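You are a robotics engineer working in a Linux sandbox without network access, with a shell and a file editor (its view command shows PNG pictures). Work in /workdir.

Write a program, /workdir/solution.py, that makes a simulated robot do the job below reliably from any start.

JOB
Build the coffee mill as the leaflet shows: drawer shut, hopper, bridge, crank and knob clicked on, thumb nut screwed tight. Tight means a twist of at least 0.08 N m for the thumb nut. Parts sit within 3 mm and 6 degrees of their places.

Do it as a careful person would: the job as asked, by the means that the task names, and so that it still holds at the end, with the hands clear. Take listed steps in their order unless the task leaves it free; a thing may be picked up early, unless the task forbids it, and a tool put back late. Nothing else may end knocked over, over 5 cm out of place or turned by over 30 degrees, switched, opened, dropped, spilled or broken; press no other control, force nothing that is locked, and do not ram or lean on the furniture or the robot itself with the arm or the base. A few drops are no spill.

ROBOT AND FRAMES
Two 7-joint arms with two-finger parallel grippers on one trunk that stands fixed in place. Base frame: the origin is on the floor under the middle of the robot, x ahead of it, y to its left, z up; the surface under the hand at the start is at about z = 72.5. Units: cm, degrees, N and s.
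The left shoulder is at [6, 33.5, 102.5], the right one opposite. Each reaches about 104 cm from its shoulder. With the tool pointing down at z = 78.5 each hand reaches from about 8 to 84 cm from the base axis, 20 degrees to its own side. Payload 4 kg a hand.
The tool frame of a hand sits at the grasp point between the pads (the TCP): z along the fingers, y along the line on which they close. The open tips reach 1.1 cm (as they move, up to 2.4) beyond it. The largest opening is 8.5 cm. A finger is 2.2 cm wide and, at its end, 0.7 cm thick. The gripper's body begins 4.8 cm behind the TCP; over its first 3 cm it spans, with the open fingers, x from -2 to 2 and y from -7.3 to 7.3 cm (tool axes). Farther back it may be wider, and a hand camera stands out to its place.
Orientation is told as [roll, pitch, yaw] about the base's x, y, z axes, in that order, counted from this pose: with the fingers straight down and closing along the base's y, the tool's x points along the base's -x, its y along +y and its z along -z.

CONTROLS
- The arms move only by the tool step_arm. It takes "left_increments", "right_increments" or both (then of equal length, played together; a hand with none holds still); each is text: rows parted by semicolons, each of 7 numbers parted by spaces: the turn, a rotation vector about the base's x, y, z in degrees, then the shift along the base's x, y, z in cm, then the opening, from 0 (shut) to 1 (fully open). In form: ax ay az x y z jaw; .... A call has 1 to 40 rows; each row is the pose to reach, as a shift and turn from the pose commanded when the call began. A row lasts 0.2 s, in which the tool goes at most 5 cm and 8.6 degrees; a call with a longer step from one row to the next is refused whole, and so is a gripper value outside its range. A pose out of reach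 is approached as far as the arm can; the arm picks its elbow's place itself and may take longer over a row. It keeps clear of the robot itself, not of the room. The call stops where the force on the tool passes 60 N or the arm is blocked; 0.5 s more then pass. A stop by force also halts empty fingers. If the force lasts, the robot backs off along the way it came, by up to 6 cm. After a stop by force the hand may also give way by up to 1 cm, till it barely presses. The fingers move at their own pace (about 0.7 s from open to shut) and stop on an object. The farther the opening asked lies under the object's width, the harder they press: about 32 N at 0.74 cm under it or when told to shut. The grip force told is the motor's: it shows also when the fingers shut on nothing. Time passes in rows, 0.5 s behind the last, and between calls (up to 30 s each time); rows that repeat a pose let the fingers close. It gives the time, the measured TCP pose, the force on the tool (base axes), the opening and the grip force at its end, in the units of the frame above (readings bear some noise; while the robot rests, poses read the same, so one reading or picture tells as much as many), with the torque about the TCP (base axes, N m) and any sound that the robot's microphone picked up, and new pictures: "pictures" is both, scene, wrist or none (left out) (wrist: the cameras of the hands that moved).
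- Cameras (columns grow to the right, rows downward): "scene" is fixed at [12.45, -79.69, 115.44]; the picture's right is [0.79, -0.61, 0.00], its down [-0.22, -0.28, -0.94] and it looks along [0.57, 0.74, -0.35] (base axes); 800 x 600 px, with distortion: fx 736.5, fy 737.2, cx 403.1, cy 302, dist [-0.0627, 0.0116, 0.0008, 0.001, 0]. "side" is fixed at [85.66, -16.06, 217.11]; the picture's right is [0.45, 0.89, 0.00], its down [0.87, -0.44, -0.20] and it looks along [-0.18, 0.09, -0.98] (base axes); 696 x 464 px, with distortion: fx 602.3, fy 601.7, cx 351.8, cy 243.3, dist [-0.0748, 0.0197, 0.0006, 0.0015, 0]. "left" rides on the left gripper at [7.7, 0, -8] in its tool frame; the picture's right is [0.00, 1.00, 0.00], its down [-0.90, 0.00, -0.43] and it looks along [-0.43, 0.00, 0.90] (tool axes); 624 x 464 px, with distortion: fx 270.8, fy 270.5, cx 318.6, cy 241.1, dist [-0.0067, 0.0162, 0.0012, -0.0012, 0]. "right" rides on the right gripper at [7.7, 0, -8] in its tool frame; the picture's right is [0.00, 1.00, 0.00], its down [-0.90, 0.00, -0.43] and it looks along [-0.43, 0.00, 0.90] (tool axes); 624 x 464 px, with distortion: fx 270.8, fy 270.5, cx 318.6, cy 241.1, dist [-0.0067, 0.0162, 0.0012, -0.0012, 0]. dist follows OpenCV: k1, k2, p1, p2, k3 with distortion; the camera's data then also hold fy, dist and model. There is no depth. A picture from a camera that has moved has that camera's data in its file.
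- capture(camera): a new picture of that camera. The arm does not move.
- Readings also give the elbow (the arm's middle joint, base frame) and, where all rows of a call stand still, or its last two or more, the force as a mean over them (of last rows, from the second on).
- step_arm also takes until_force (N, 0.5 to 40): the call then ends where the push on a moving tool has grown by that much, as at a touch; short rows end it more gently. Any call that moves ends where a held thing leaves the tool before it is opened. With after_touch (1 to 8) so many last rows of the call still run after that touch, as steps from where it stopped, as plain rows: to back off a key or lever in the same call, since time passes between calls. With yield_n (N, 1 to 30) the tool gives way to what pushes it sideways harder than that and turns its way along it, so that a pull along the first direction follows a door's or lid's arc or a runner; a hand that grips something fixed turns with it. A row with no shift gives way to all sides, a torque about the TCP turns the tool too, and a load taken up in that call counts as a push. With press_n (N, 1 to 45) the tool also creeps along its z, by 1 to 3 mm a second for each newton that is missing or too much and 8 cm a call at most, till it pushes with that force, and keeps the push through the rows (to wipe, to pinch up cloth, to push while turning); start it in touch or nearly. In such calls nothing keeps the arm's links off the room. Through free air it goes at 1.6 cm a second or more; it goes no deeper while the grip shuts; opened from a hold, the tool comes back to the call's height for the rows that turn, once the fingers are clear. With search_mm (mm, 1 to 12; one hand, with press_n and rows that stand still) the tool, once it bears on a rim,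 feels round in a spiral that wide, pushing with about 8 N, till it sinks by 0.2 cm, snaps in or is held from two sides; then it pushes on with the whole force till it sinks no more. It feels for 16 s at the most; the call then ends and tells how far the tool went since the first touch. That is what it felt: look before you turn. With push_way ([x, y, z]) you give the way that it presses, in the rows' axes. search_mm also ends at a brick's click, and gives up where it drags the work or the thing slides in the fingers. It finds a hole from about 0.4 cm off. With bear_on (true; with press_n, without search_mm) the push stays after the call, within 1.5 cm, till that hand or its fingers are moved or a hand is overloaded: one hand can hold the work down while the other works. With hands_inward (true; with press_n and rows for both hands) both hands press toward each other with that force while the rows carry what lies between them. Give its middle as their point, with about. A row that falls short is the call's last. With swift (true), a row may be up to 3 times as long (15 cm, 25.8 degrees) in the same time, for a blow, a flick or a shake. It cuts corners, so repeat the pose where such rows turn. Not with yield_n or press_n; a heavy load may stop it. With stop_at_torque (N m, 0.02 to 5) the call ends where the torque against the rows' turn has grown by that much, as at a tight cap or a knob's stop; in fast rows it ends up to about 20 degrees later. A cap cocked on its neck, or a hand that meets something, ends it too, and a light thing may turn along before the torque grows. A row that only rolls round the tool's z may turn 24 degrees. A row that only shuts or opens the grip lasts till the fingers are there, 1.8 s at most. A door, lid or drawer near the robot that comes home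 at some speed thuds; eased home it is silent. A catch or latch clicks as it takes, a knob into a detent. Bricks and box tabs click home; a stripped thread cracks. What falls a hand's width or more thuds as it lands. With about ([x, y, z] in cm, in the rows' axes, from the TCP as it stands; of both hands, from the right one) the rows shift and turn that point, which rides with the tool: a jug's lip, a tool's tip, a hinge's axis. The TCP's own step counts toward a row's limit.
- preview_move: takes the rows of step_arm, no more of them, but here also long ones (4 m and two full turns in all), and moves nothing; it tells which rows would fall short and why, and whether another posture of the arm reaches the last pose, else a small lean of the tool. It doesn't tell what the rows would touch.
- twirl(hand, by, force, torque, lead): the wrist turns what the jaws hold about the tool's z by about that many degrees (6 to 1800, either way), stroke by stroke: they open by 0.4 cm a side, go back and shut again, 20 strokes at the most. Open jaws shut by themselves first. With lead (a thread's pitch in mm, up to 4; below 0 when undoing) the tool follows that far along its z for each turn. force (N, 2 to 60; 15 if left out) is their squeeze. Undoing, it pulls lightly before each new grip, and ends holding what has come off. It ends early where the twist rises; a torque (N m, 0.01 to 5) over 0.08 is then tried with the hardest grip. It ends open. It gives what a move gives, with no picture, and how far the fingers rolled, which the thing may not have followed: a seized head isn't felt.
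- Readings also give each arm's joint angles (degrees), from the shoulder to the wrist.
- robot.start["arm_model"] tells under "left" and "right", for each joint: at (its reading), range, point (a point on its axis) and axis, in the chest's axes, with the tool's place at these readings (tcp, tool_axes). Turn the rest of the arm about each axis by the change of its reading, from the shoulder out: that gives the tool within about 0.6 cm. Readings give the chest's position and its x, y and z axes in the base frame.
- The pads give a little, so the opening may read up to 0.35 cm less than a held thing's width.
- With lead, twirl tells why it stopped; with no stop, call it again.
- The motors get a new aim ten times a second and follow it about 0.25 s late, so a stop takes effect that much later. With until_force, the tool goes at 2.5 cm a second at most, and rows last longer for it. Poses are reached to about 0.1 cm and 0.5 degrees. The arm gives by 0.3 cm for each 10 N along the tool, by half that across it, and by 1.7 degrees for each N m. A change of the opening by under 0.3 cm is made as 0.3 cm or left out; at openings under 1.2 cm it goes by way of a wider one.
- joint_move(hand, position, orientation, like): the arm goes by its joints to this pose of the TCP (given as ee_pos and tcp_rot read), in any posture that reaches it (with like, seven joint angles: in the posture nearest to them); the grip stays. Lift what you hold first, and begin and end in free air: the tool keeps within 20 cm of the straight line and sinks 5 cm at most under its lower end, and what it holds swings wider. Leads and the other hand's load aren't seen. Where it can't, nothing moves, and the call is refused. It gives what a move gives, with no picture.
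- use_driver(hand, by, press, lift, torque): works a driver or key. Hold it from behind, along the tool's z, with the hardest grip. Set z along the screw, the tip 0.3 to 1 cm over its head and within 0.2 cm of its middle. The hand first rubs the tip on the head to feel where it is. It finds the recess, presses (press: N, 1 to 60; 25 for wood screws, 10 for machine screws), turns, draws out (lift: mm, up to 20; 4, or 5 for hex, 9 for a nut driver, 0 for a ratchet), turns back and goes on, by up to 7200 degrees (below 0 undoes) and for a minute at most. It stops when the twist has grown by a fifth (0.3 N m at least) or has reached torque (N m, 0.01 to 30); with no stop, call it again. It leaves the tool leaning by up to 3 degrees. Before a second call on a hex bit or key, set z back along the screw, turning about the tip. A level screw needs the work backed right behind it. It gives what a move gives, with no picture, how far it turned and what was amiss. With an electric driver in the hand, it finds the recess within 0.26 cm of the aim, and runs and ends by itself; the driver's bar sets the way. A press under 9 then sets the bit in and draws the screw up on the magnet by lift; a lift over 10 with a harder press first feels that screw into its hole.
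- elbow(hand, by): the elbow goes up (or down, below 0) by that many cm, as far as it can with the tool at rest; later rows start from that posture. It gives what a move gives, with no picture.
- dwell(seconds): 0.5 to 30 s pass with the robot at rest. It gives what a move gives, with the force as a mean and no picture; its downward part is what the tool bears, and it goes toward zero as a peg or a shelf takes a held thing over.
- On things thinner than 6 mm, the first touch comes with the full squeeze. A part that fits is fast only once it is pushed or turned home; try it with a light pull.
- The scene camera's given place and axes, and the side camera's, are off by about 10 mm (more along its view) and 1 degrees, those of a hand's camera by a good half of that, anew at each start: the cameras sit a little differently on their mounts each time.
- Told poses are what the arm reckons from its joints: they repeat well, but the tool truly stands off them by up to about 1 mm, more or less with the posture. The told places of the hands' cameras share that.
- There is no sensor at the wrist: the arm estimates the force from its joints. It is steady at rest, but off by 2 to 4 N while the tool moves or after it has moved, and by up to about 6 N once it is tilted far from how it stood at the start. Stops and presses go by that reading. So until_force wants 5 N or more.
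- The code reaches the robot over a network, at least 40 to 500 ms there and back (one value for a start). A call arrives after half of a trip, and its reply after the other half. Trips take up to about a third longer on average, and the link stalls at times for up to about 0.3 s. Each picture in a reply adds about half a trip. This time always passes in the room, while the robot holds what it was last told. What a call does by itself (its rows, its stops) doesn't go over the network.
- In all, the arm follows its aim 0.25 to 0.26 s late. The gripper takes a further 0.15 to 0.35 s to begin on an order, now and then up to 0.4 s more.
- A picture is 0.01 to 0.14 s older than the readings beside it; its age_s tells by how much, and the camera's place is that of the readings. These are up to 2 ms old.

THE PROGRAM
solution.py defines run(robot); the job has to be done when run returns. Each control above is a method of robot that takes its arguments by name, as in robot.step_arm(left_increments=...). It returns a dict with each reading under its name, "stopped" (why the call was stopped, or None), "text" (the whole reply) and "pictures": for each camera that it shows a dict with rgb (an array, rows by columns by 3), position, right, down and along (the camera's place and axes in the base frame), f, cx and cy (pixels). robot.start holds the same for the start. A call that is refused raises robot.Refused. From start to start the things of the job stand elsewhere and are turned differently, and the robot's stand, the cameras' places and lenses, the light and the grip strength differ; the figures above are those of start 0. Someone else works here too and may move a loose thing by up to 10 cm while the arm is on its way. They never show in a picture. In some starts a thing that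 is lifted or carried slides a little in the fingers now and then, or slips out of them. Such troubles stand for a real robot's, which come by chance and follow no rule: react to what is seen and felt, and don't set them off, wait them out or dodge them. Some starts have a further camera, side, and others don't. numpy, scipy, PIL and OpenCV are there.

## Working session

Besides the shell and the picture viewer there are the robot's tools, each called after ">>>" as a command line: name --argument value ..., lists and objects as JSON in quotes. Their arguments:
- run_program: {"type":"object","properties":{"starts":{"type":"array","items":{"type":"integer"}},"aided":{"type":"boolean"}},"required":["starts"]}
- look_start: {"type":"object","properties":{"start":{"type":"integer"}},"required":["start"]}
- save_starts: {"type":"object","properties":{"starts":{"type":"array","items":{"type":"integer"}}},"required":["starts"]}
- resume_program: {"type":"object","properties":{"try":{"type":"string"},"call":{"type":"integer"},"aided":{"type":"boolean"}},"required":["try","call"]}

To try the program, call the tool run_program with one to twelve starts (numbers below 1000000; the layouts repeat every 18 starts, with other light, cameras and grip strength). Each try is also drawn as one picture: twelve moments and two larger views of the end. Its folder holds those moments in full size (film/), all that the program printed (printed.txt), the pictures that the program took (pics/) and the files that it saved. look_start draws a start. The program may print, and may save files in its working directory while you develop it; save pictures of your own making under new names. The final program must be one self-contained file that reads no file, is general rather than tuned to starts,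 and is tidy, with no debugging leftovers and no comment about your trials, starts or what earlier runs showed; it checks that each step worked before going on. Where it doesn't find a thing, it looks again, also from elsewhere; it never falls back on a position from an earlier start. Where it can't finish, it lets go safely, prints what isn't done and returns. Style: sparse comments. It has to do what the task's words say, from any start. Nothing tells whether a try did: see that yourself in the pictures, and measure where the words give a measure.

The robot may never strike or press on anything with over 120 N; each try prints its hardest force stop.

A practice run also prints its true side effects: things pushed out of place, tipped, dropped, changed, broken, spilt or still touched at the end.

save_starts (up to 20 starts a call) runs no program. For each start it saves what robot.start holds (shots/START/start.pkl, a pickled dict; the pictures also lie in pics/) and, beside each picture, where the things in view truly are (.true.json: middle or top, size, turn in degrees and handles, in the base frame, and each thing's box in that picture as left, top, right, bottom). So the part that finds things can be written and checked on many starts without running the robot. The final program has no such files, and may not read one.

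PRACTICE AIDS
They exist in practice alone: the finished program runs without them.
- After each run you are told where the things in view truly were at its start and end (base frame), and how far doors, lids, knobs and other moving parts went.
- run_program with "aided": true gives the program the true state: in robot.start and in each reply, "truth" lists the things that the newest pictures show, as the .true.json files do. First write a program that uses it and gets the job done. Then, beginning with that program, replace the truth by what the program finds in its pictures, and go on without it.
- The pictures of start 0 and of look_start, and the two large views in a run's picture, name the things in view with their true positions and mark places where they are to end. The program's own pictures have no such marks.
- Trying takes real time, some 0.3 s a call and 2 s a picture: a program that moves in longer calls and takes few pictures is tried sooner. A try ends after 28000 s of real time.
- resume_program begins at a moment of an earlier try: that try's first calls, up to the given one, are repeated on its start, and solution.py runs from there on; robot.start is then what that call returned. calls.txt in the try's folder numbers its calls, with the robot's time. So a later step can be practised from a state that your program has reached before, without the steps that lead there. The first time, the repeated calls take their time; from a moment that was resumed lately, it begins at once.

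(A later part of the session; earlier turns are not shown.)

```bash
cd /workdir; sed -n 330,740p solution.py
```

```text
    def cover(self, corners):
        hull = cv2.convexHull(np.round(self.project(corners)).astype(np.int32))
        cv2.polylines(cv2.fillConvexPoly(self.clear, hull, 0), [hull], True, 0, 5)

    def without(self, things):
        """The same view with these (shape, pose) pairs masked out."""
        twin = copy.copy(self)
        twin.clear = self.clear.copy()
        for shape, pose in things:
            for solid in shape.solids:
                if not solid.cut:
                    twin.cover(pose @ solid.corners)
        return twin

    def held_at(self, tool):
        """The same picture as if the tool had stood there."""
        twin = copy.copy(self)
        twin.told, twin.tool = tool @ CAMERA, tool
        return twin

    def pose(self, extra=0.0):
        d = self.mount + extra
        return self.told @ Pose(d[:3], turn(d[3:]))

    def project(self, points, extra=0.0):
        q = self.pose(extra).inv() @ points
        depth = np.maximum(q[..., 2], 0.3)
        x, y = np.clip(q[..., 0] / depth, -5, 5), np.clip(q[..., 1] / depth, -5, 5)
        k1, k2, p1, p2, k3 = self.dist
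        r2 = np.minimum(x * x + y * y, 2.5)
        gain = 1 + r2 * (k1 + r2 * (k2 + r2 * k3))
        bent = (x * gain + 2 * p1 * x * y + p2 * (r2 + 2 * x * x), y * gain + 2 * p2 * x * y + p1 * (r2 + 2 * y * y))
        return np.stack(bent, -1) * self.focal + self.centre

    def cells(self, points):
        pixels = np.round(self.project(points)).astype(int)
        return tuple(np.clip(pixels[..., 1 - k], 0, self.clear.shape[k] - 1) for k in (0, 1))

    def coloured(self, colour, points):
        """For each point, whether it shows in that colour, and whether it shows at all."""
        if colour not in self.maps:
            self.maps[colour] = cv2.inRange(np.float32(self.tint), *colour) > 0
        cells = self.cells(points)
        return np.array([self.maps[colour][cells] * self.clear[cells], self.clear[cells]])

    def tint_at(self, points):
        cells = self.cells(points)
        shown = self.clear[cells] > 0
        return np.median(np.float32(self.tint[cells][shown]), 0) if shown.mean() > 0.5 else np.full(3, np.nan)

    def outline(self, shape, pose, grain=0.02):
        """The shape's visible edge points: indices, outline flags, pixels and normals in the picture."""
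        index, outer = shape.seen_from(pose.inv() @ self.pose().p, grain)
        pixels = self.project(pose @ shape.points[index])
        along = self.project(pose @ (shape.points[index] + 0.05 * shape.tangents[index])) - pixels
        return index, outer, pixels, along[:, ::-1] * (1, -1) / (norm(along)[:, None] + 1e-9)

    def edge_map(self, blur):
        """For each of eight directions, how near a clear edge of that direction is."""
        if blur not in self.maps:
            gx, gy = self.slopes / self.GAIN
            xx, xy, yy = (gx * gx).sum(2), (gx * gy).sum(2), (gy * gy).sum(2)
            strength, angle = np.sqrt(xx + yy), np.arctan2(2 * xy, xx - yy) / 2
            pixels = np.stack(np.meshgrid(*map(np.arange, strength.shape[::-1])), -1)
            across = np.stack([np.cos(angle), np.sin(angle)], -1)
            ridge = (strength >= sample(strength, pixels + across)) & (strength >= sample(strength, pixels - across))
            edges = strength ** 2 / (strength ** 2 + 25) * ridge
            disc = cv2.getStructuringElement(cv2.MORPH_ELLIPSE, (2 * blur + 1,) * 2)
            layers = [cv2.dilate(np.float32(edges * np.cos(angle - k * np.pi / 8) ** 16), disc) for k in range(8)]
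            self.maps[blur] = np.uint8([cv2.GaussianBlur(layer, (0, 0), 0.7 * blur) * self.GAIN + 0.5 for layer in layers])
        return self.maps[blur]

    def scores(self, shape, pose, shifts, blur):
        """A rough match for the pose at each of the shifts, as a sum and the most it could be."""
        index, outer, _, normals = self.outline(shape, pose, 0.03 * blur)
        stride = len(index) // 70 + 1
        weight = np.where(outer[::stride], 1.0, 0.4) * stride
        layer = np.round(np.arctan2(normals[::stride, 1], normals[::stride, 0]) / np.pi * 8).astype(int) % 8
        rows, cols = self.cells(pose @ shape.points[index[::stride]] + shifts[:, None])
        clear = self.clear[rows, cols]
        return (self.edge_map(blur)[layer, rows, cols] * clear) @ weight / self.GAIN, clear @ weight

    def find_edges(self, shape, pose, reach):
        """For each visible edge point: the offset of the likeliest edge in the picture, how clear that is, and the point's weight."""
        index, outer, pixels, normals = self.outline(shape, pose)
        offsets = span(np.ceil(reach) + 1, 0.5)
        spots = pixels[:, None] + normals[:, None] * offsets[:, None]
        gx, gy = (sample(slope, spots) / self.GAIN for slope in self.slopes)
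        nx, ny = normals.T[:, :, None, None]
        strength, along = norm(gx * nx + gy * ny), norm(gx * ny - gy * nx)
        straight = strength ** 2 / (strength ** 2 + along ** 2 + 1e-3)
        peak = np.zeros(strength.shape, bool)
        peak[:, 1:-1] = (strength[:, 1:-1] >= strength[:, :-2]) & (strength[:, 1:-1] > strength[:, 2:])
        clear = strength ** 2 / (strength ** 2 + 25) * straight ** 3 * peak * sample(self.clear, spots)
        best = np.clip((clear * strength ** 0.3 * np.exp(-(offsets / reach) ** 2)).argmax(1), 2, len(offsets) - 3)
        rows = np.arange(len(best))
        a, b, c = (strength[rows, best + k] for k in (-2, 0, 2))
        offset = offsets[best] + np.clip((a - c) / (2 * np.minimum(a - 2 * b + c, -1e-3)), -0.5, 0.5)
        weight = np.where(outer, 1.0, 0.45) * (sample(self.clear, pixels) > 0.99)
        return shape.points[index], pixels, normals, offset, clear[rows, best], weight


# How far a fit may stray: cm along, and degrees about, x, y and z.
FREE = (3.0, 3.0, 3.0, 30.0, 30.0, 30.0)
LEVEL = (3.0, 3.0, 1e-5, 1e-4, 1e-4, 30.0)
GRIPPED = (0.004, 0.03, 0.3, 0.2, 3.0, 0.2)
SEATED = (1.0, 1.0, 1.0, 0.5, 0.5, 20.0)
SLIDING = (1.0, 1.0, 1e-5, 1e-4, 1e-4, 0.2)
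MOUNT = (0.5, 0.5, 0.7, 0.7, 0.7, 0.7)


def fit(shape, start, views, spread=FREE, reaches=(6, 4, 3, 2, 2, 1.5), pivot=None, calibrate=False):
    """Moves the shape's edges onto those in the pictures; calibrate corrects the camera's mount as well."""
    size = 12 if calibrate else 6
    prior = 1 / np.concatenate([spread, MOUNT])[:size] ** 2
    steps = (np.eye(12) * np.tile([0.01] * 3 + [0.1] * 3, 2))[:size]
    pivot = start @ shape.middle if pivot is None else pivot
    strayed = np.concatenate([np.zeros(6), views[0].mount])

    def placed(d):
        return start.turned(d[3:6], pivot).moved(d[:3])

    for reach in reaches:
        pose, nearby = placed(strayed), [placed(strayed + d) for d in steps]
        rows = []
        for view in views:
            points, pixels, normals, offset, clear, weight = view.find_edges(shape, pose, reach)
            slopes = [((view.project(near @ points, d[6:]) - pixels) * normals).sum(1) / d.sum() for near, d in zip(nearby, steps)]
            rows.append((np.array(slopes).T, offset, clear * weight))
        slopes, offset, clear = (np.concatenate(c) for c in zip(*rows))
        change = np.zeros(size)
        for width in (reach, reach * 0.6, reach * 0.4, reach * 0.3):
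            weight = clear / (1 + ((offset - slopes @ change) / width) ** 2) ** 2 / (0.5 * reach) ** 2
            change = np.linalg.solve((slopes.T * weight) @ slopes + np.diag(prior), slopes.T @ (weight * offset) - prior * strayed[:size])
        strayed[:size] += change
        views[0].mount[:] = strayed[6:]
    return placed(strayed)


def colour_share(colour, points, views):
    hits, shown = sum(view.coloured(colour, points).sum(-1) for view in views)
    return hits / (shown + 5)


def likeness(shape, points, views):
    return np.clip(0.3 + 1.4 * colour_share(shape.colour, points, views), 0, 1)


def support(shape, pose, views, slack=1.0):
    """How much of the shape's outline the pictures bear out, and how much of it is in sight."""
    *_, offset, clear, weight = (np.concatenate(c) for c in zip(*(view.find_edges(shape, pose, 2 * slack) for view in views)))
    return np.array([(weight * clear * np.exp(-(offset / slack) ** 2 / 2)).sum(), weight.sum()])


def match(shape, pose, views, slack=1.0):
    """The share of the outline that is borne out, lessened where the colour is wrong."""
    found, shown = support(shape, pose, views, slack)
    return found / (shown + 8) * likeness(shape, pose @ shape.inside, views)


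def outdoes(shape, pose, other, views):
    """Whether the pose matches clearly better than the other, and not just by showing less of its outline."""
    return (match(shape, pose, views) > match(shape, other, views) + 0.08
            and support(shape, pose, views)[0] > 1.08 * support(shape, other, views)[0])


def best_fit(shape, starts, views, spread=FREE, pivot=None):
    """The best of the fits from several starting poses, and its match."""
    rough = [fit(shape, start, views, spread, (5, 4, 3), pivot) for start in starts]
    rough.sort(key=lambda pose: -match(shape, pose, views, 1.5))
    fine = [fit(shape, pose, views, spread, (3, 2, 2, 1.5), pivot) for pose in rough[:3]]
    return max(((pose, match(shape, pose, views)) for pose in fine), key=lambda found: found[1])


def search(shape, poses, shifts, views, blur, count, apart):
    """The likeliest few of the poses, each tried at all the shifts, that lie apart."""
    found = []
    for pose in poses:
        probes = pose @ shape.inside[:12] + shifts[:, None]
        showing = [view for view in views if view.clear[view.cells(probes[::5])].any()]
        colour = likeness(shape, probes, showing) if showing else np.zeros(1)
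        likely = colour > 0.5
        if likely.any():
            hits, most = np.sum([view.scores(shape, pose, shifts[likely], blur) for view in showing], 0)
            score = hits / (most + 15) * colour[likely]
            found += [(score[k], pose.moved(shifts[likely][k])) for k in np.argsort(-score)[:8]]
    best, corners = [], grid(*zip(shape.low, shape.high))
    for _, pose in sorted(found, key=lambda item: -item[0]):
        if len(best) < count and all(norm(pose @ corners - other @ corners).max() > apart for other in best):
            best.append(pose)
    return best


# ---------------------------------------------------------------- the things on the table

@dataclass(eq=False)
class Thing:
    shape: Shape
    pose: Pose = None
    period: float = 180                # of its symmetry about z; 0 where it is round
    rests: tuple = ((0, 0, 0),)        # turns that give the ways it can lie, the usual one first
    margin: float = 0.1                # the room that it is given
    slew: float = 180                  # how far it may be turned from facing the robot

    @property
    def middle(self):
        return self.pose @ self.shape.middle

    def spins(self, step):
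        return np.arange(0, 360, self.period or step)

    def lying(self, rest):
        """The thing, turned like that, on z = 0 with its middle over the origin."""
        R = turn(rest)
        return Pose(-R @ self.shape.middle * (1, 1, 0) - UP * (self.shape.points @ R[2]).min(), R)

    def attitudes(self, rest, step):
        pose = self.lying(rest)
        angles = np.arange(0, max(self.period, 1) if abs(pose.R[2, 2]) > 0.99 else 360, step)
        return [spin(angle) @ pose for angle in angles if abs(wrap(angle)) <= self.slew]


@dataclass
class Hold:
    point: tuple                       # between the pads
    width: float
    depths: tuple                      # how far the finger tips may reach past that point
    stance: tuple = (0, 0, 0)          # the hand's turn from pointing down and closing along y
    pitch: float = 0.0                 # the best lean about the closing line
    spread: float = 1.8                # how much wider the fingers open
    flip: float = 0.0                  # the cost of turning the camera to the other side
    corner: float = 0.0                # how far a leaning hand may shift to grip with the pads' lower corners

    @property
    def opening(self):
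        return min(OPEN, self.width + self.spread)


@dataclass(eq=False)
class Part(Thing):
    name: str = ""
    side: int = 0                      # the half of the table that is searched first
    holds: tuple = ()                  # the one that takes it to its seat, then one that sets it upright
    seat: tuple = (0, 0, 0)            # its place, in the case's frame
    way: tuple = (0, 0, 1)             # the direction that it comes from
    entry: float = 0.0                 # how far from its seat it is free of the mill
    slack: float = 0.45                # how far from its seat it may rest before it is pushed or turned home
    snap: tuple = None                 # the gap and the height of the finger tips that press it home
    sure: float = 0.5                  # the match that ends a search for it
    last: Pose = None                  # where it was before it got lost
    misses: int = 0                    # how often it has caught on the way in

    def grips(self):
        """Costs, holds and tool poses in the part's frame."""
        for rank, hold in enumerate(self.holds):
            flips = (0, 180) if self.period == 360 or norm(hold.point[:2]) else (0,)
            for angle, flip, pitch, depth in grid(self.spins(15), flips, np.arange(-165, 181, 15), hold.depths):
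                R = turn(hold.stance) @ turn((0, 0, flip)) @ turn((0, pitch, 0)) @ TOOL_DOWN
                cost = 3 * rank + abs(pitch - hold.pitch) / 15 + 3 * (hold.depths[0] - depth) + max(0, -pitch) / 40 + hold.flip * (flip > 0)
                grip = spin(angle) @ Pose(hold.point, R).backed(tip_reach(hold.width) - depth)
                yield cost, hold, grip
                if hold.corner and pitch % 180 and depth > 0.15:
                    yield cost + 0.7, hold, grip @ Pose((np.copysign(hold.corner, R[2, 0]), 0, 0))


def make_parts():
    upright, sideways, upturned, flanks = (0, 0, 0), (0, 90, 0), (180, 0, 0), ((90, 0, 0), (-90, 0, 0))
    low = (0.5, 0.3, 0.1)
    return [
        Part(CASE, name="case", period=90, holds=[Hold((0, -4.05, 7.3), 4.0, (0.8,), spread=2.2)]),
        Part(DRAWER, name="drawer", side=1, period=360, seat=(0, -5.36, 1.2), way=(0, -1, 0), entry=9.6, slack=6.5, sure=0.42,
             holds=[Hold((0, 1.6, 2.0), 7.4, (0.8,), stance=(0, 0, -90), flip=2.5)]),
        Part(RING, name="ring", side=1, period=0, rests=(upright, sideways, upturned), seat=(0, 0, 6.2), entry=2.0, slack=0.3,
             holds=[Hold((0, 0, 2.6), 4.06, (0.5, 0.2)), Hold((0, 0, 1.0), 4.06, (0.8, 0.5), pitch=135)]),
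        Part(SPINDLE, name="spindle", side=1, period=0, rests=(upright, (0, 96, 0), (0, 35, 0)), seat=(0, 0, 5.4), entry=3.8, slack=0.3,
             sure=0.42, holds=[Hold((0, 0, 8.0), 0.98, (1.0, 0.4, 0.1))]),
        Part(HOPPER, name="hopper", side=-1, period=0, rests=(upright, (0, 66, 0), upturned), seat=(0, 0, 8.2), entry=8.4, snap=(7.9, 4.0),
             holds=[Hold((0, -4.2, 3.6), 0.4, (0.8,), stance=(5.5, 0, 0)), Hold((0, 0, 0.1), 5.96, (0.6, 0.3), pitch=135)]),
        Part(BRIDGE, name="bridge", side=1, period=180, rests=(upright, flanks[0], upturned), seat=(0, 0, 11.45), entry=5.1, snap=(1.5, 2.08),
             holds=[Hold((0, 0, 1.4), 2.14, (0.85, 0.5, 0.2), corner=0.6), Hold((0, 0, 2.58), 2.14, (0.55, 0.35), (0, 0, 90), pitch=75)]),
        Part(COLLAR, name="collar", side=-1, period=0, rests=(upright, sideways), seat=(0, 0, 13.55), entry=3.0, slack=0.35,
             holds=[Hold((0, 0, 0.5), 2.9, (0.3, 0.2), corner=0.75)]),
        Part(CRANK, name="crank", side=-1, period=360, rests=(upright, *flanks, upturned), seat=(0, 0, 14.35), entry=2.2, snap=(1.1, 1.17),
             holds=[Hold((0, 0, 0.7), 1.92, low, corner=0.65), Hold((7.7, 0, 2.42), 0.64, (0.35, 0.2), (0, 0, 90), pitch=75)]),
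        Part(NUT, name="nut", side=-1, period=0, rests=(upright, sideways, (0, 140, 0)), seat=(0, 0, 15.65), entry=0.95, slack=0.85,
             holds=[Hold((0, 0, 0.7), 2.34, low, corner=0.65)]),
        Part(KNOB, name="knob", side=-1, period=0, rests=((0, 78, 0), upright, (0, 120, 0), (0, 160, 0)), seat=(7.7, 0, 15.4), entry=1.2,
             snap=(0.0, 3.5), holds=[Hold((0, 0, 2.3), 2.68, (0.9, 0.6, 0.3), pitch=60)]),
    ]


def tiles(x, y):
    """The middles of 10 cm squares that reach this far each way."""
    return grid(np.arange(-x, x + 1, 10), np.arange(-y, y + 1, 10))


class Scene:
    def __init__(self, parts):
        self.boards = [Thing(shape, margin=0.0) for shape in BOARDS]
        self.beakers = [Thing(shape, period=0, margin=0.8) for shape in BEAKERS]
        self.leaflet = Thing(LEAFLET, rests=((0, 20, 0),), margin=0.8, slew=35)
        self.socket = Thing(SOCKET)
        self.backdrop, self.supports = self.boards + [self.leaflet], self.boards + parts[:1]
        self.things = self.backdrop + self.beakers + [self.socket] + parts
        self.caution = 1.0  # the share of their margins that things are given

    def known(self, skip=()):
        return [thing for thing in self.things if thing.pose and thing not in skip]

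    def centre(self):
        return np.mean([board.pose.p[:2] for board in self.boards], 0)

    def clearance(self, points, skip=()):
        """How far each point is from the nearest thing, up to a few cm."""
        room = np.full(len(points), 8.0)
        for thing in self.known(skip):
            local = thing.pose.inv() @ points
            near = (np.abs(local - thing.shape.middle) < thing.shape.high - thing.shape.middle + 8).all(1)
            if near.any():
                room[near] = np.minimum(room[near], -thing.shape.depth(local[near]) - thing.margin * self.caution)
        return room

    def room(self, points, skip=()):
        return np.minimum(points[:, 2] - TABLE, self.clearance(points, skip))

    def free_ground(self, part):
        """A spot on a board near the part, with as much room as there is."""
        spots = np.concatenate([board.pose @ grid(span(4, 2), span(8, 2), [0.8]) for board in self.boards])
        return spots[np.argmax(self.clearance(spots + UP, [part, *self.boards]) - 0.1 * norm(spots - part.middle))]

    def ground(self, point):
        """The height of the table, the board or the lid under the point."""
        tops = [(TABLE + t.shape.high[2], t) for t in self.supports if t.pose]
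        return max([TABLE] + [z for z, t in tops if z < point[2] + 1 and t.shape.depth(t.pose.inv() @ (*point[:2], z - 0.4)) > 0])

    def footing(self, part, pose):
        """One where the pose rests on something, less where it floats or has sunk into things."""
        if self.socket.pose and norm(pose.p - self.socket.pose.p) < 0.6:
            return 1.0
        points = pose @ part.shape.points[::2]
        sunk = next((h for h in span(1.5, 0.1) if self.room(points + (h - 0.2) * UP, [part, self.socket]).min() > -0.25), 1.5)
        return 0.5 + 0.5 * np.exp(-4 * max(0, abs(sunk) - 0.35) ** 2)

    def open_views(self, views, point, skip):
        """The views without the things that stand between the camera and the point."""
        things = self.known([*skip, *self.backdrop])
        return [view.without([(t.shape, t.pose) for t in things if norm(t.middle - view.told.p) < norm(point - view.told.p) + 1])
                for view in views]

    def detect(self, thing, views, area, rests, height=TABLE):
        """Where the thing may lie within those tiles: poses with their matches, the best first."""
        shape, others = thing.shape, self.known([thing, *self.backdrop])
        views = [view.without([(t.shape, t.pose) for t in others if (t.pose @ t.shape.points)[:, 2].max() > height + 0.6]) for view in views]
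        step = min(75 / shape.radius, 30)
        poses = [flat(x, y, height + 0.4) @ pose for rest in rests for pose in thing.attitudes(rest, step) for x, y in area]
        found = []
        for rough in search(shape, poses, grid(np.arange(-4.5, 5), np.arange(-4.5, 5), [0]), views, 4, 8, max(2, 0.6 * shape.radius)):
            turned = [rough.turned((0, 0, a), rough @ shape.middle) for a in span(step / 2, step / 4)]
            for start in search(shape, turned, grid(span(1, 0.25), span(1, 0.25), (-0.4, 0.4)), views, 2, 1, 0):
                pose = fit(shape, start, views, (1, 1, 0.2, 2, 2, 10), (3, 2, 2))
                if self.clearance(pose @ shape.middle[None], [thing, self.socket, *self.boards]) > -0.6:
                    in_sight = sum(view.clear[view.cells(pose @ shape.points)].mean() for view in views)
                    found.append((pose, match(shape, pose, views) * min(1, 0.2 + in_sight)))
        return sorted(found, key=lambda item: -item[1])

    def place(self, thing, views, area):
        """Finds a big thing that stands flat on the table."""
        found = self.detect(thing, views, area, thing.rests)
        if not found:
            raise Trouble("the case, the boards and the leaflet were not all seen")
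        pose = found[0][0]
        thing.pose = flat(*pose.p[:2], TABLE, pose.yaw) @ Pose(R=turn(thing.rests[0]))

    def follow_boards(self, views):
        for board in self.boards:
            for pose, _ in self.detect(board, views, board.pose.p[:2] + tiles(10, 10), board.rests)[:1]:
                pose = fit(board.shape, flat(*pose.p[:2], TABLE, pose.yaw), views, LEVEL, (12, 8, 5, 3, 2))
                board.pose = pose if outdoes(board.shape, pose, board.pose, views) else board.pose

    def spot(self, thing, views, area, height=TABLE, least=0.2):
        """The thing's pose if it lies there in its usual way, else None."""
        return next((pose for pose, score in self.detect(thing, views, area, thing.rests[:1], height) if score > least), None)

    def refine(self, part, guess, views):
        """The part's pose from close views, and its match; it may lean on a board's edge."""
        shape, middle = part.shape, guess @ part.shape.middle
        turns = span(30, 6) if part.period or 45 < guess.tilt < 170 else [0]
        shifts = grid(span(1.6, 0.2), span(1.6, 0.2), span(0.4, 0.4))
        starts = search(shape, [guess.turned((0, 0, a), middle) for a in turns], shifts, views, 3, 3, 0.7)
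        lean = np.degrees(0.8 / shape.radius)
        starts += [start.turned(turn((0, 0, a)) @ (lean, 0, 0), start @ shape.middle) for start in starts[:1] for a in range(0, 360, 60)]
        pose, score = best_fit(shape, starts + [guess], views)
        ground = self.ground(pose @ shape.middle)
        if pose.tilt < 6 and abs(pose.p[2] - ground) < 0.3:
            level = fit(shape, flat(*pose.p[:2], ground, pose.yaw), views, LEVEL, (3, 2, 1.5))
            if pose.tilt < 1.5 or match(shape, level, views) > score - 0.03:
                return level, score
        return pose, score * self.footing(part, pose)

    def other_rests(self, part, pose, views):
        """The best fits of the part at that place in each of the ways it can lie."""
        middle = pose @ part.shape.middle
        spot, steps = flat(*middle[:2], self.ground(middle)), span(max(1.2, 0.4 * part.shape.radius), 0.3)
        for rest in part.rests:
            poses = [spot @ attitude for attitude in part.attitudes(rest, 10)]
            for start in search(part.shape, poses, grid(steps, steps, [0]), views, 3, 2 + 2 * (len(part.rests) == 1), part.shape.radius):
                yield self.refine(part, start, views)


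# ---------------------------------------------------------------- arms
```

```bash
cd /workdir; sed -n 740,990p solution.py; sed -n 270,388p src/f_job.py
```

```text
EASY = np.array([-20.0, 40.0, -45.0, 75.0, 25.0, 75.0, 70.0])


class Arm:
    def __init__(self, model, chest):
        self.zero = np.array(model["at"])
        self.low, self.high = np.array(model["range"], float).T + np.outer((1, -1), (4, 4, 4, 12, 4, 4, 4))
        self.points, self.axes = chest @ model["point"], np.array(model["axis"]) @ chest.R.T
        self.tool = chest @ Pose(model["tcp"], np.array(model["tool_axes"]).T)
        self.roll_sense = np.sign(self.axes[6] @ self.tool.R[:, 2])

    def forward(self, joints):
        moved, points, axes = Pose(), [], []
        for point, axis, angle in zip(self.points, self.axes, joints - self.zero):
            points.append(moved @ point)
            axes.append(moved.R @ axis)
            R = turn(axis * angle)
            moved = moved @ Pose(point - R @ point, R)
        return moved @ self.tool, np.array(points), np.array(axes)

    def solve(self, target, joints, any_roll=False):
        """The posture that the arm comes to from these joint angles, or None."""
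        joints, free = np.array(joints, float), np.ones(7)
        for _ in range(30):
            tool, points, axes = self.forward(joints)
            twist = swing(tool.R[:, 2], target.R[:, 2]) if any_roll else turn_of(target.R @ tool.R.T)
            miss = np.concatenate([target.p - tool.p, 30 * np.radians(twist)])
            if norm(miss) < 0.3:
                joints[6] = wrap(joints[6] + self.roll_sense * Pose(R=tool.R.T @ target.R).yaw)
                return joints
            slopes = np.hstack([np.cross(axes, tool.p - points), 30 * axes]).T * free
            step = np.degrees(slopes.T @ np.linalg.solve(slopes @ slopes.T + 2 * np.eye(6), miss))
            wanted = joints + step * min(1, 15 / max(np.abs(step).max(), 1e-9))
            joints = np.clip(wanted, self.low, self.high)
            free = np.where(wanted != joints, 0.2, free)
        return None

    def strain(self, *poses):
        """How awkward these poses are for the arm; infinite where one is out of reach."""
        joints, worst = EASY, 0.0
        for pose in poses:
            joints = self.solve(pose, joints, any_roll=True)
            if joints is None or abs(joints[6]) > 160:
                return np.inf
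            worst = max(worst, norm(joints - EASY) / 120 + max(0, 30 - joints[3]) / 15 + max(0, abs(joints[5]) - 100) / 15)
        return worst


def line(a, b, step, angle=8.0, long_way=False):
    """Poses from a to b; the tool may roll the long way round."""
    tip = swing(a.R[:, 2], b.R[:, 2])
    roll = Pose(R=(turn(tip) @ a.R).T @ b.R).yaw
    roll -= np.copysign(360, roll) * long_way
    count = int(np.ceil(max(norm(b.p - a.p) / step, np.hypot(norm(tip), roll) / angle, 1)))
    return [Pose(a.p + (b.p - a.p) * k, turn(tip * k) @ a.R @ turn((0, 0, roll * k))) for k in np.arange(1, count + 1) / count]


class Link:
    """Calls the robot's controls and counts the clicks that it hears."""

    def __init__(self, robot):
        self.robot, self.clicks = robot, 0

    def __call__(self, control, **arguments):
        try:
            reply = getattr(self.robot, control)(**arguments)
        except self.robot.Refused as refusal:
            raise Trouble(f"{control} was refused: {refusal}")
        self.clicks += any("heard" in text and ("snap" in text or "click" in text) for text in reply.get("text", "").split("\n"))
        return reply


class Hand:
    def __init__(self, link, name, scene):
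        self.link, self.name, self.scene, robot = link, name, scene, link.robot
        self.side = 1 if name == "left" else -1
        self.arm = Arm(robot.start["arm_model"][name], Pose(robot.start["chest position"], np.array(robot.start["chest axes"]).T))
        self.mount, self.offset = np.zeros(6), np.zeros(3)
        self.load = self.hold = self.held = None
        self.parked = False
        self.read(robot.start)
        self.aim, self.jaw = self.at, self.gap

    def read(self, reply):
        rot = Rotation.from_euler("xyz", reply[self.name + "_tcp_rot"], degrees=True).as_matrix()
        self.at = Pose(np.array(reply[self.name + "_ee_pos"]) + self.offset, rot @ TOOL_DOWN)
        self.gap = reply[self.name + "_finger_gap"]
        self.joints = np.array(reply[self.name + "_joint angles"])
        return reply

    def play(self, poses, jaw=None, **options):
        """Runs the poses as rows and tells whether they were cut short."""
        self.jaw, self.parked = self.jaw if jaw is None else jaw, False
        opening = np.clip(self.jaw / OPEN, 0, 1)
        rows = "; ".join(" ".join(f"{v:.3f}" for v in (*turn_of(p.R @ self.aim.R.T), *(p.p - self.aim.p), opening)) for p in poses)
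        reply = self.read(self.link("step_arm", **{self.name + "_increments": rows}, **options))
        cut = bool(reply["stopped"]) or "out of reach" in reply["text"] or norm(self.at.p - poses[-1].p) > 0.8
        self.aim = self.at if cut or "press_n" in options else poses[-1]
        if self.load and ("left the tool" in reply["text"] or self.gap < 0.5 * self.hold.width):
            raise Slip(f"the {self.lose_load().name} slipped out of the fingers")
        return cut

    def lose_load(self):
        part, self.load = self.load, None
        part.pose, part.last = None, self.at @ self.held
        return part

    def run(self, poses, jaw=None, **options):
        size = 40 if all(norm(turn_of(pose.R @ poses[0].R.T)) < 80 for pose in poses) else 21
        return any(self.play(poses[k:k + size], jaw, **options) for k in range(0, len(poses), size))

    def go(self, target, speed=2.0, jaw=None, **options):
        return self.run(line(self.aim, target, speed, min(8, 5 * speed)), jaw, **options)

    def grip(self, gap):
        self.play([self.aim], gap)

    def spread(self, gap):
        """Sets the empty fingers, first backing off to where that touches nothing."""
        if not self.load and abs(gap - self.jaw) > 0.2:
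            spots = (self.aim.backed(d) for d in np.arange(0, 12, 0.5))
            spot = next((s for s in spots if all(self.room(s, g) > 0.6 for g in np.linspace(self.gap, gap, 4))), self.aim.raised(8))
            if norm(spot.p - self.aim.p) > 0:
                self.go(spot)
            self.grip(gap)

    def room(self, tool, gap=None, skip=()):
        """How much room the hand and its load have to spare at that pose."""
        points, need = hand_points(round(self.gap if gap is None else gap, 1))
        spare = (self.scene.room(tool @ points, [*skip, self.load]) - need).min()
        if self.load:
            spare = min(spare, self.scene.room(tool @ self.held @ self.load.shape.points[::4], [*skip, self.load]).min())
        return spare

    def follows(self, poses, joints=None):
        """Whether the arm can follow the poses with its links clear of the table and the things."""
        def spare(joints):
            elbow, wrist = self.arm.forward(joints)[1][[3, 5]]
            return min(elbow[2] - TABLE - 16, self.scene.room(np.linspace(elbow, wrist, 6), [self.load]).min() - 5.5)

        least, joints = (min(0, spare(self.joints) - 0.5), self.joints) if joints is None else (0, joints)
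        for pose in poses:
            joints = self.arm.solve(pose, joints)
            if joints is None or spare(joints) < least:
                return False
        return True

    def connects(self, a, b):
        """Whether the arm can go up from one pose and over to the other."""
        joints, high = self.arm.solve(a, EASY, any_roll=True), a.raised(max(3, b.p[2] - a.p[2]))
        return joints is not None and any(self.follows([a, high] + line(high, b, 8, 15, long_way), joints) for long_way in (False, True))

    def route(self, target):
        """Rows along the lowest free way to the target, or None. Where it can, it leaves room for a load to slide down."""
        least = min(1.0, self.room(self.aim), self.room(target)) - 0.1
        sags = (2, 0) if self.load and norm((target.p - self.aim.p)[:2]) > 2 else (0,)
        for sag, rise in itertools.product(sags, (0, 2, 4, 7, 11, 16, 22)) if self.room(target) > -0.2 else ():
            for way in (UP, np.array([-0.6, 0, 0.8]))[:1 + (rise > 0)]:
                for first, second in ((1, 0), (0, 1), (1, 1))[:3 if rise else 1]:
                    a, b = self.aim.moved(way * rise * first), target.moved(way * rise * second)
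                    for long_way in (False, True):
                        def path(step, angle):
                            return (line(self.aim, a, step) * first * (rise > 0) + line(a, b, step, angle, long_way)
                                    + line(b, target, step) * second)

                        rows = path(2.5 if self.load else 4.5, 8)
                        if self.follows(rows):
                            lowered = line(a.raised(-sag), b.raised(-sag), 1.0, 4, long_way) if sag else []
                            if all(self.room(pose) > least for pose in lowered + path(1.0, 4)):
                                return rows
                            break
        return None

    def travel(self, target, gap=OPEN):
        self.spread(gap)
        rows = self.route(target)
        if rows is None or self.run(rows + rows[-1:]):
            raise Trouble(f"the {self.name} hand found no free way")

    def free_spot(self, pose, way, gap, least=1.0):
        """The nearest pose along the way from there with a finger's breadth to spare."""
        spots = (pose.moved(way * d) for d in np.arange(least, 12, 0.5))
        return next((spot for spot in spots if self.room(spot, gap) > 1.0), pose.moved(way * max(least, 4)))

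    def withdraw(self, way=None, speed=1.5):
        return self.go(self.free_spot(self.aim, -self.aim.R[:, 2] if way is None else way, self.gap), speed)

    def release(self):
        part, self.load = self.load, None
        part.pose = self.at @ self.held
        self.grip(min(OPEN, self.hold.width + 1.2))
        self.withdraw()

    def let_go(self):
        """Opens the fingers where they are, first lowering anything that is still between them."""
        below = list(itertools.takewhile(lambda pose: self.room(pose) > 0.3, (self.aim.raised(-d) for d in np.arange(0.5, 30, 0.5))))
        if below and self.gap > self.jaw + 0.1:
            self.go(below[-1], 0.5, until_force=6)
        if self.load:
            self.lose_load()
        self.grip(min(OPEN, self.gap + 1.5))
        self.withdraw()

    def park(self):
        if self.parked:
            return
        for way in (UP, (-0.6, 0, 0.8), (-0.9, 0, 0.4)):
            high = self.aim.moved(np.multiply(way, max(0, TABLE + 29 - self.aim.p[2]) / way[2]))
            if self.follows(line(self.aim, high, 4)):
                break
        for _ in range(4):
            self.go(high, 4.5)
            try:
                self.read(self.link("joint_move", hand=self.name, position=[36.0, 42.0 * self.side, TABLE + 33],
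                                    orientation=[0.0, 0.0, 70.0 * self.side], like=[-55.0, 20.0, -55.0, 100.0, 15.0, 75.0, 110.0]))
            except Trouble:
                high = high.moved((-2, 6 * self.side, 2))
            else:
                self.aim, self.parked = self.at, True
                return
        raise Trouble(f"the {self.name} hand cannot get out of the way")

    def look(self):
        view = View(self.link("capture", camera=self.name)["pictures"][self.name], self.mount, self.gap)
        self.offset += 0.3 * (view.tool.p - self.at.p)
        self.aim = self.at = view.tool
        return view

    def look_at(self, point, distance, yaw, pitch):
        """A view of the point, with the tool leaning or farther off where it must; None if there is no such place."""
        self.spread(OPEN)
        outward = np.cross(unit((point - self.arm.points[0]) * (1, 1, 0)), UP)
        for extra, lean, more in sorted(grid((0, 3, 7, 12), (0, 15, 30, 45), (0, 30)), key=lambda o: o[0] / 3 + o[1] / 15 + o[2] / 20):
            R = turn(outward * lean) @ turn((0, 0, self.side * (yaw + more))) @ turn((0, pitch, 0)) @ TOOL_DOWN
            pose = Pose(point - R @ (CAMERA @ (0, 0, distance + extra)), R)
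            rows = self.room(pose) > 1.2 and self.arm.strain(pose) < 2.6 and self.route(pose)
            if rows:
                self.run(rows + rows[-1:])
                return self.look()
        return None

    def survey(self, point, distance, angles=((0, 15, 0), (0, 135, 0))):
        """Views of the point; each angle is an extra distance, a yaw and a pitch."""
        angles = angles[::-1] if self.joints[6] < 70 else angles
        views = [view for view in (self.look_at(point, distance + extra, yaw, pitch) for extra, yaw, pitch in angles) if view]
        if not views:
            raise Trouble(f"the {self.name} hand cannot get a view there")
        return views


            way = spin(angle) @ (1, 0, 0)
            for lean, yaw in itertools.product([(0, 0, 0)] + [spin(angle + a) @ (25, 0, 0) for a in range(0, 360, 90)], (90, 270, 0, 180)):
                touch = tool_pose(point - 0.25 * UP, angle + yaw, lean).backed(tip_reach(0))
                if hand.room(touch, 0, [part]) > 0.1:
                    behind = (touch.moved(-d * way) for d in np.arange(1, 30, 0.5))
                    first = next(tool for tool in behind if part.shape.depth(part.pose.inv() @ tool @ tips).max() < -0.5)
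                    way_in = [first.backed(d) for d in (6, 4, 2, 0)] + [first.moved(d * way) for d in (1, 2, 3, 4)]
                    if all(hand.room(tool, 0, [part]) > 0.1 for tool in way_in) and hand.arm.strain(way_in[0], way_in[-1]) < 2.6:
                        return first, way_in[-1]
        return None

    def shoves(self, part):
        """Costs, frames and lengths of pushes along the frame's x that take the mill away from a part at its foot."""
        case = self.case.pose
        mill, points = np.concatenate([thing.pose @ thing.shape.points[::3] for thing in self.mill]), part.pose @ part.shape.points[::4]
        for angle, length in itertools.product(self.case.spins(90), (3, 5, 8, 12)):
            way = (case @ spin(angle)).R[:, 0]
            now, *later = (self.scene.clearance(mill + d * way, self.mill).min() for d in range(length + 2))
            before, after = (min(4.5, -CASE.depth(case.inv() @ (points - d * way)).max()) for d in (0, length))
            if min(later) > min(now, 0.3) - 0.05 and after > before + 1 and part.middle[2] < TABLE + 7.5:
                yield 0.1 * length - after + 2 * self.reach_cost(case.moved(length * way)), case @ spin(angle), length

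    def plan_shove(self, part):
        """The hand, and where its finger tips begin and end the best push on the mill's wall, or None."""
        for _, frame, length in self.ranked(self.shoves(part)):
            way = frame.R[:, 0]
            wall = 6.15 if way @ self.case.pose.R[:, 1] > 0.5 else 5.4
            for lean, yaw, hand in itertools.product((30, 45, 20), (0, 180), self.turns()):
                touch = (frame @ tool_pose((-wall - 1.3, 0, 4.6), yaw, (0, -lean, 0))).backed(tip_reach(SPREAD))
                first, last = touch.moved(-way), touch.moved((length + 0.3) * way)
                if (all(hand.room(tool, SPREAD) > 0 for tool in [touch] + line(first.backed(7), first, 1))
                        and all(hand.room(tool, SPREAD, self.mill) > 0.1 for tool in line(touch, last, 1))
                        and hand.arm.strain(first.backed(6), last) < 2.6):
                    return hand, first, last
        return None

    def push(self, hand, first, last, gap, force):
        self.use(hand).travel(first.backed(6), gap)
        if not hand.go(first, 0.7, until_force=8):
            hand.go(last, 0.4, until_force=force)
            hand.go(hand.aim.moved(0.8 * unit(first.p - last.p)))
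        hand.go(hand.aim.backed(6))

    def make_room(self, hands, part):
        """Pushes the part into the open, or else the mill away from it."""
        for hand in hands:
            if push := self.plan_push(hand, part):
                return self.push(hand, *push, 0.0, 8)
        shove = self.plan_shove(part)
        if not shove:
            raise Trouble(f"the {part.name} cannot be reached")
        hand, first, last = shove
        self.push(hand, first, last, SPREAD, 16)
        for thing in self.mill:
            thing.pose = thing.pose.moved(max(0, norm(hand.aim.p - first.backed(6).p) - 0.5) * unit(last.p - first.p))
        self.follow_mill(hand.survey(self.case.middle, 26))

    def check_grip(self, hand, views):
        """Measures whether the load has slid down or swung round between the pads. Returns about how far."""
        tool = spin(np.degrees(np.arctan2(*hand.at.R[:2, 1]))) @ Pose(R=hand.at.R)
        shape, views, pivot = hand.load.shape, [view.held_at(tool) for view in views], tool @ (0, 0, tip_reach(hand.gap) - 0.6)
        old = tool @ hand.held
        held = fit(shape, old, views, GRIPPED, (4, 3, 2, 1.5), pivot)
        slid = search(shape, [held.turned((0, a, 0), pivot) for a in span(24, 2)], np.outer(span(1.8, 0.1) - 0.6, UP), views, 2, 5, 0.3)
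        other, score = best_fit(shape, [held] + slid, views, GRIPPED, pivot)
        if score < 0.18 - 0.1 * self.boldness:
            raise Trouble(f"the {hand.load.name} has shifted in the fingers")
        held = other if outdoes(shape, other, held, views) else held
        shown = np.cross(held @ old.inv() @ pivot - pivot, unit(pivot - views[0].told.p))
        change = max(1.4 * norm(shown), norm(turn_of(held.R @ old.R.T)) / 7)
        if change > 0.28:
            hand.held = tool.inv() @ held
        return change

    # ------------------------------------------------------------ the case

    def reach_cost(self, pose):
        return max(hand.arm.strain(tool_pose(pose @ (0, 0, 23), 70 * hand.side)) for hand in self.hands)

    def bench_cost(self, pose):
        """How poor a place this is for building, with the case's front to the robot."""
        scene, boards = self.scene, self.scene.boards
        foot = pose @ grid(span(6.5, 1.3), span(6.5, 1.3), [0.5])
        lane = pose @ grid(span(4.5, 1.5), np.arange(-20, -6, 1.5), [2.5])
        from_boards = scene.clearance(foot, [thing for thing in scene.things if thing not in boards]).min()
        from_parts = scene.clearance(np.concatenate([foot, lane]), [self.case, *boards]).min()
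        if from_boards < 0.3 or from_parts < 1.0:
            return np.inf
        astray = max(0, abs(pose.p[0] - scene.centre()[0] - 2) - 3)
        crowded = 0.3 * max(0, 1.5 - from_boards) + 0.2 * max(0, 7 - from_parts)
        return 2 * self.reach_cost(pose) + 0.25 * astray + crowded + abs(wrap(pose.yaw + 90)) / 40

    def place_case(self):
        case = self.case
        case.pose = case.pose or flat(*case.last.p[:2], TABLE, case.last.yaw)
        spots = [flat(x, y, TABLE, -90) for x, y in self.scene.centre() + grid(np.arange(-7.5, 10, 1.5), span(9, 1.5))]
        bench = min(spots, key=self.bench_cost)
        for _ in range(4):
            hand = self.use(self.left if case.pose.p[1] > 0 else self.right)
            views = hand.survey(case.pose @ (0, 0, 8.2), 18, ((2, 0, -22), (0, 90, 0), (0, 180, 0)))
            self.follow_mill(views)
            if abs(wrap(case.pose.yaw + 90)) < 12:
                self.find_front(views)
            if abs(wrap(case.pose.yaw + 90)) < 12 and self.bench_cost(case.pose) <= self.bench_cost(bench) + 0.6:
                return
            plan = self.plan(hand, case, lambda *_: [(0, [bench])]) or self.plan(self.other(hand), case, lambda *_: [(0, [bench])])
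            if not plan:
                raise Trouble("the case cannot be taken")
            self.pick(*plan[:4])
            self.put_down(plan[0], bench)
        raise Trouble("the case does not stand right")

    # ------------------------------------------------------------ fitting parts

    def seat(self, part, out=0.0):
        """Where the part belongs, or that far out from there."""
        pose = self.case.pose @ Pose(part.seat + np.multiply(part.way, out))
        if part in (self.nut, self.knob):
            return flat(*(self.crank.pose @ (part.seat[0], 0, 1.2))[:2], pose.p[2], pose.yaw)
```

>>> run_program --starts '[522,523,524,525,526,527]'

```text
start 522: the program ran to its end; ended at 980 s after 397 calls; force stops 0; side effects: none; picture: runs/069_start522/film.png
truly, at the start (base frame, cm): coffee mill case middle [58.5, -5.7, 76.6], turned 171.0 degrees; grounds drawer middle [53.7, 24.0, 75.5], turned -74.0 degrees; burr ring middle [70.0, 35.1, 74.5], turned -121.0 degrees; burr spindle middle [72.8, 17.2, 79.1], turned -91.0 degrees; notched collar middle [78.0, -41.5, 72.9], turned -75.0 degrees; bean hopper middle [75.0, -22.3, 75.3], turned -28.0 degrees; bearing bridge middle [72.8, 26.4, 74.3], turned -20.0 degrees; mill crank middle [51.0, -31.3, 74.4], turned 162.0 degrees; thumb nut middle [52.5, -40.1, 73.8], turned -23.0 degrees; crank knob middle [79.8, -34.6, 73.7], turned 26.0 degrees; cream prep board middle [62.9, 22.9, 73.4], turned -91.0 degrees; green prep board middle [61.5, -29.9, 72.9], turned -104.0 degrees
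truly, at the end (base frame, cm): coffee mill case middle [62.6, -0.8, 76.6], turned -90.0 degrees; grounds drawer middle [59.9, -0.7, 75.9], turned -90.0 degrees; burr ring middle [62.3, -0.7, 80.2], turned -76.0 degrees; burr spindle middle [62.3, -0.8, 83.5], turned -64.0 degrees; notched collar middle [62.3, -0.8, 86.5], turned 33.0 degrees; bean hopper middle [62.3, -0.8, 82.7], turned 74.0 degrees; bearing bridge middle [62.3, -0.8, 85.1], turned -90.0 degrees; mill crank middle [62.3, -4.7, 88.0], turned -90.0 degrees; thumb nut middle [62.3, -0.9, 89.1], turned 6.0 degrees; crank knob middle [62.3, -8.7, 89.6], turned 69.0 degrees; green prep board middle [61.5, -29.9, 72.9], turned -104.0 degrees
The coffee mill is built.

start 523: the program ran to its end; ended at 1176 s after 490 calls; force stops 0; side effects: none; picture: runs/069_start523/film.png
truly, at the start (base frame, cm): coffee mill case middle [58.3, -4.9, 76.6], turned 82.0 degrees; grounds drawer middle [61.2, 17.8, 75.5], turned 8.0 degrees; burr ring middle [51.9, 31.5, 74.8], turned 178.0 degrees; burr spindle middle [74.3, 19.0, 79.1], turned -88.0 degrees; notched collar middle [71.5, -34.2, 73.7], turned 150.0 degrees; bean hopper middle [76.7, -20.1, 75.1], turned -180.0 degrees; bearing bridge middle [73.9, 28.0, 74.3], turned 42.0 degrees; mill crank middle [61.4, -23.8, 74.4], turned 61.0 degrees; thumb nut middle [65.3, -37.9, 74.2], turned -9.0 degrees; crank knob middle [74.6, -45.8, 73.7], turned -86.0 degrees; green prep board middle [65.1, -32.1, 72.9], turned -91.0 degrees; cream prep board middle [64.1, 24.3, 73.4], turned -88.0 degrees
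truly, at the end (base frame, cm): coffee mill case middle [63.4, -0.9, 76.6], turned -89.0 degrees; grounds drawer middle [60.7, -1.0, 75.9], turned -89.0 degrees; burr ring middle [63.0, -0.9, 80.2], turned -122.0 degrees; burr spindle middle [63.1, -0.9, 83.5], turned -108.0 degrees; notched collar middle [63.1, -0.9, 86.5], turned 156.0 degrees; bean hopper middle [63.1, -0.9, 82.7], turned 170.0 degrees; bearing bridge middle [63.1, -0.9, 85.1], turned 92.0 degrees; mill crank middle [63.1, -4.8, 88.0], turned -89.0 degrees; thumb nut middle [63.1, -1.0, 89.1], turned -20.0 degrees; crank knob middle [63.2, -8.8, 89.6], turned 93.0 degrees; green prep board middle [65.1, -32.1, 72.9], turned -91.0 degrees
Trouble: the case slipped out of the fingers.
The coffee mill is built.

start 524: the program ran to its end; ended at 1022 s after 436 calls; force stops 0; side effects: none; picture: runs/069_start524/film.png
truly, at the start (base frame, cm): coffee mill case middle [65.9, 9.2, 76.6], turned 107.0 degrees; grounds drawer middle [53.9, 26.6, 75.5], turned -114.0 degrees; burr ring middle [56.8, 41.6, 74.8], turned -111.0 degrees; burr spindle middle [72.5, 26.4, 79.1], turned -92.0 degrees; notched collar middle [55.4, -19.2, 73.7], turned -27.0 degrees; bean hopper middle [74.7, -12.4, 75.3], turned 165.0 degrees; bearing bridge middle [65.8, 39.0, 74.0], turned -85.0 degrees; mill crank middle [48.2, -10.6, 74.1], turned -83.0 degrees; thumb nut middle [59.1, -30.9, 74.2], turned 11.0 degrees; crank knob middle [71.3, -26.9, 74.5], turned 141.0 degrees; green prep board middle [63.7, -23.0, 72.9], turned -84.0 degrees; cream prep board middle [62.7, 32.3, 73.4], turned -92.0 degrees
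truly, at the end (base frame, cm): coffee mill case middle [62.4, 2.9, 76.6], turned -90.0 degrees; grounds drawer middle [59.7, 2.9, 75.9], turned -90.0 degrees; burr ring middle [62.1, 2.9, 80.2], turned -83.0 degrees; burr spindle middle [62.1, 2.9, 83.5], turned -49.0 degrees; notched collar middle [62.1, 2.9, 86.5], turned -99.0 degrees; bean hopper middle [62.1, 2.9, 82.7], turned -113.0 degrees; bearing bridge middle [62.1, 2.9, 85.1], turned -90.0 degrees; mill crank middle [62.1, -1.0, 88.0], turned -90.0 degrees; thumb nut middle [62.1, 2.8, 89.1], turned -39.0 degrees; crank knob middle [62.1, -5.0, 89.6], turned -51.0 degrees; cream prep board middle [62.7, 32.3, 73.4], turned -92.0 degrees
Trouble: the collar slipped out of the fingers.
The coffee mill is built.

start 525: the program ran to its end; ended at 1076 s after 448 calls; force stops 0; side effects: none; picture: runs/069_start525/film.png
truly, at the start (base frame, cm): coffee mill case middle [53.4, -11.1, 76.6], turned -176.0 degrees; grounds drawer middle [53.8, 7.0, 75.5], turned 169.0 degrees; burr ring middle [67.8, 13.4, 74.8], turned -105.0 degrees; burr spindle middle [64.2, 5.1, 79.1], turned -90.0 degrees; notched collar middle [67.5, -37.6, 73.7], turned -142.0 degrees; bean hopper middle [50.4, -45.3, 75.3], turned -19.0 degrees; bearing bridge middle [71.8, 26.5, 73.5], turned 175.0 degrees; mill crank middle [71.6, -29.1, 73.6], turned -83.0 degrees; thumb nut middle [44.1, -36.4, 74.2], turned -29.0 degrees; crank knob middle [60.9, -23.7, 74.0], turned 48.0 degrees; cream prep board middle [54.3, 10.7, 73.4], turned -90.0 degrees; green prep board middle [56.4, -36.5, 72.9], turned -81.0 degrees
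truly, at the end (base frame, cm): coffee mill case middle [55.9, -11.4, 76.6], turned -89.0 degrees; grounds drawer middle [53.2, -11.6, 75.9], turned -89.0 degrees; burr ring middle [55.7, -11.5, 80.2], turned -67.0 degrees; burr spindle middle [55.6, -11.5, 83.5], turned -55.0 degrees; notched collar middle [55.7, -11.5, 86.5], turned 157.0 degrees; bean hopper middle [55.6, -11.4, 82.7], turned -56.0 degrees; bearing bridge middle [55.6, -11.4, 85.1], turned 91.0 degrees; mill crank middle [55.6, -15.3, 88.0], turned -90.0 degrees; thumb nut middle [55.6, -11.6, 89.1], turned -105.0 degrees; crank knob middle [55.7, -19.4, 89.6], turned 143.0 degrees; green prep board middle [56.4, -36.5, 72.9], turned -81.0 degrees
Trouble: the crank slipped out of the fingers.
The coffee mill is built.

start 526: the program ran to its end; ended at 1177 s after 526 calls; force stops 0; side effects: none; picture: runs/069_start526/film.png
truly, at the start (base frame, cm): coffee mill case middle [55.7, -8.6, 76.6], turned -97.0 degrees; grounds drawer middle [38.1, 6.3, 75.5], turned 98.0 degrees; burr ring middle [42.8, 22.7, 74.8], turned 5.0 degrees; burr spindle middle [63.3, 9.6, 79.1], turned -86.0 degrees; notched collar middle [54.2, -27.0, 73.7], turned -156.0 degrees; bean hopper middle [43.1, -46.2, 75.1], turned 4.0 degrees; bearing bridge middle [60.1, 24.2, 74.0], turned 148.0 degrees; mill crank middle [62.1, -41.9, 74.1], turned -27.0 degrees; thumb nut middle [39.8, -25.0, 74.2], turned -36.0 degrees; crank knob middle [33.1, -21.0, 73.7], turned 110.0 degrees; green prep board middle [46.2, -34.2, 72.9], turned -88.0 degrees; cream prep board middle [52.9, 14.3, 73.4], turned -86.0 degrees; yellow beaker middle [58.5, -60.0, 76.9], turned -90.0 degrees;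 green beaker middle [68.0, -55.5, 76.9], turned -90.0 degrees
truly, at the end (base frame, cm): coffee mill case middle [53.1, -10.5, 76.6], turned -93.0 degrees; grounds drawer middle [50.4, -10.4, 75.9], turned -93.0 degrees; burr ring middle [52.8, -10.5, 80.2], turned 33.0 degrees; burr spindle middle [52.8, -10.5, 83.5], turned -57.0 degrees; notched collar middle [52.8, -10.5, 86.5], turned -166.0 degrees; bean hopper middle [52.8, -10.5, 82.7], turned 132.0 degrees; bearing bridge middle [52.8, -10.5, 85.1], turned 86.0 degrees; mill crank middle [52.5, -14.3, 88.0], turned -94.0 degrees; thumb nut middle [52.8, -10.6, 89.1], turned -62.0 degrees; crank knob middle [52.2, -18.4, 89.6], turned 25.0 degrees; green prep board middle [46.2, -34.2, 72.9], turned -88.0 degrees; yellow beaker middle [58.5, -60.0, 76.9], turned -90.0 degrees
Trouble: the drawer does not go in.
Trouble: the drawer does not go in.
Trouble: the drawer does not go in.
Trouble: the drawer does not go in.
The coffee mill is built.

start 527: the program ran to its end; ended at 901 s after 397 calls; force stops 0; side effects: none; picture: runs/069_start527/film.png
truly, at the start (base frame, cm): coffee mill case middle [56.8, 5.4, 76.6], turned 89.0 degrees; grounds drawer middle [40.0, 29.8, 75.5], turned -69.0 degrees; burr ring middle [55.9, 32.2, 74.8], turned -162.0 degrees; burr spindle middle [63.8, 27.8, 79.1], turned -93.0 degrees; notched collar middle [54.5, -28.6, 73.7], turned 159.0 degrees; bean hopper middle [60.0, -10.4, 75.2], turned -168.0 degrees; bearing bridge middle [63.3, 20.3, 73.5], turned -179.0 degrees; mill crank middle [43.1, -9.4, 74.1], turned 140.0 degrees; thumb nut middle [63.7, -32.3, 74.2], turned 175.0 degrees; crank knob middle [41.4, -29.1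, 74.5], turned -138.0 degrees; green prep board middle [51.2, -21.9, 72.9], turned -92.0 degrees; cream prep board middle [54.0, 33.8, 73.4], turned -93.0 degrees
truly, at the end (base frame, cm): coffee mill case middle [53.1, 5.7, 76.6], turned -89.0 degrees; grounds drawer middle [50.4, 5.7, 75.9], turned -89.0 degrees; burr ring middle [52.8, 5.8, 80.2], turned -107.0 degrees; burr spindle middle [52.8, 5.7, 83.5], turned -29.0 degrees; notched collar middle [52.8, 5.7, 86.5], turned 143.0 degrees; bean hopper middle [52.8, 5.7, 82.7], turned 155.0 degrees; bearing bridge middle [52.8, 5.7, 85.1], turned -89.0 degrees; mill crank middle [53.0, 1.8, 88.0], turned -88.0 degrees; thumb nut middle [52.8, 5.6, 89.1], turned 127.0 degrees; crank knob middle [53.1, -2.2, 89.6], turned -50.0 degrees; cream prep board middle [54.0, 33.8, 73.4], turned -93.0 degrees; yellow beaker middle [63.5, -45.0, 76.9], turned -90.0 degrees; green prep board middle [51.2, -21.9, 72.9], turned -92.0 degrees; yellow beaker lid middle [62.5, -55.5, 73.5], turned -90.0 degrees
The coffee mill is built.
```

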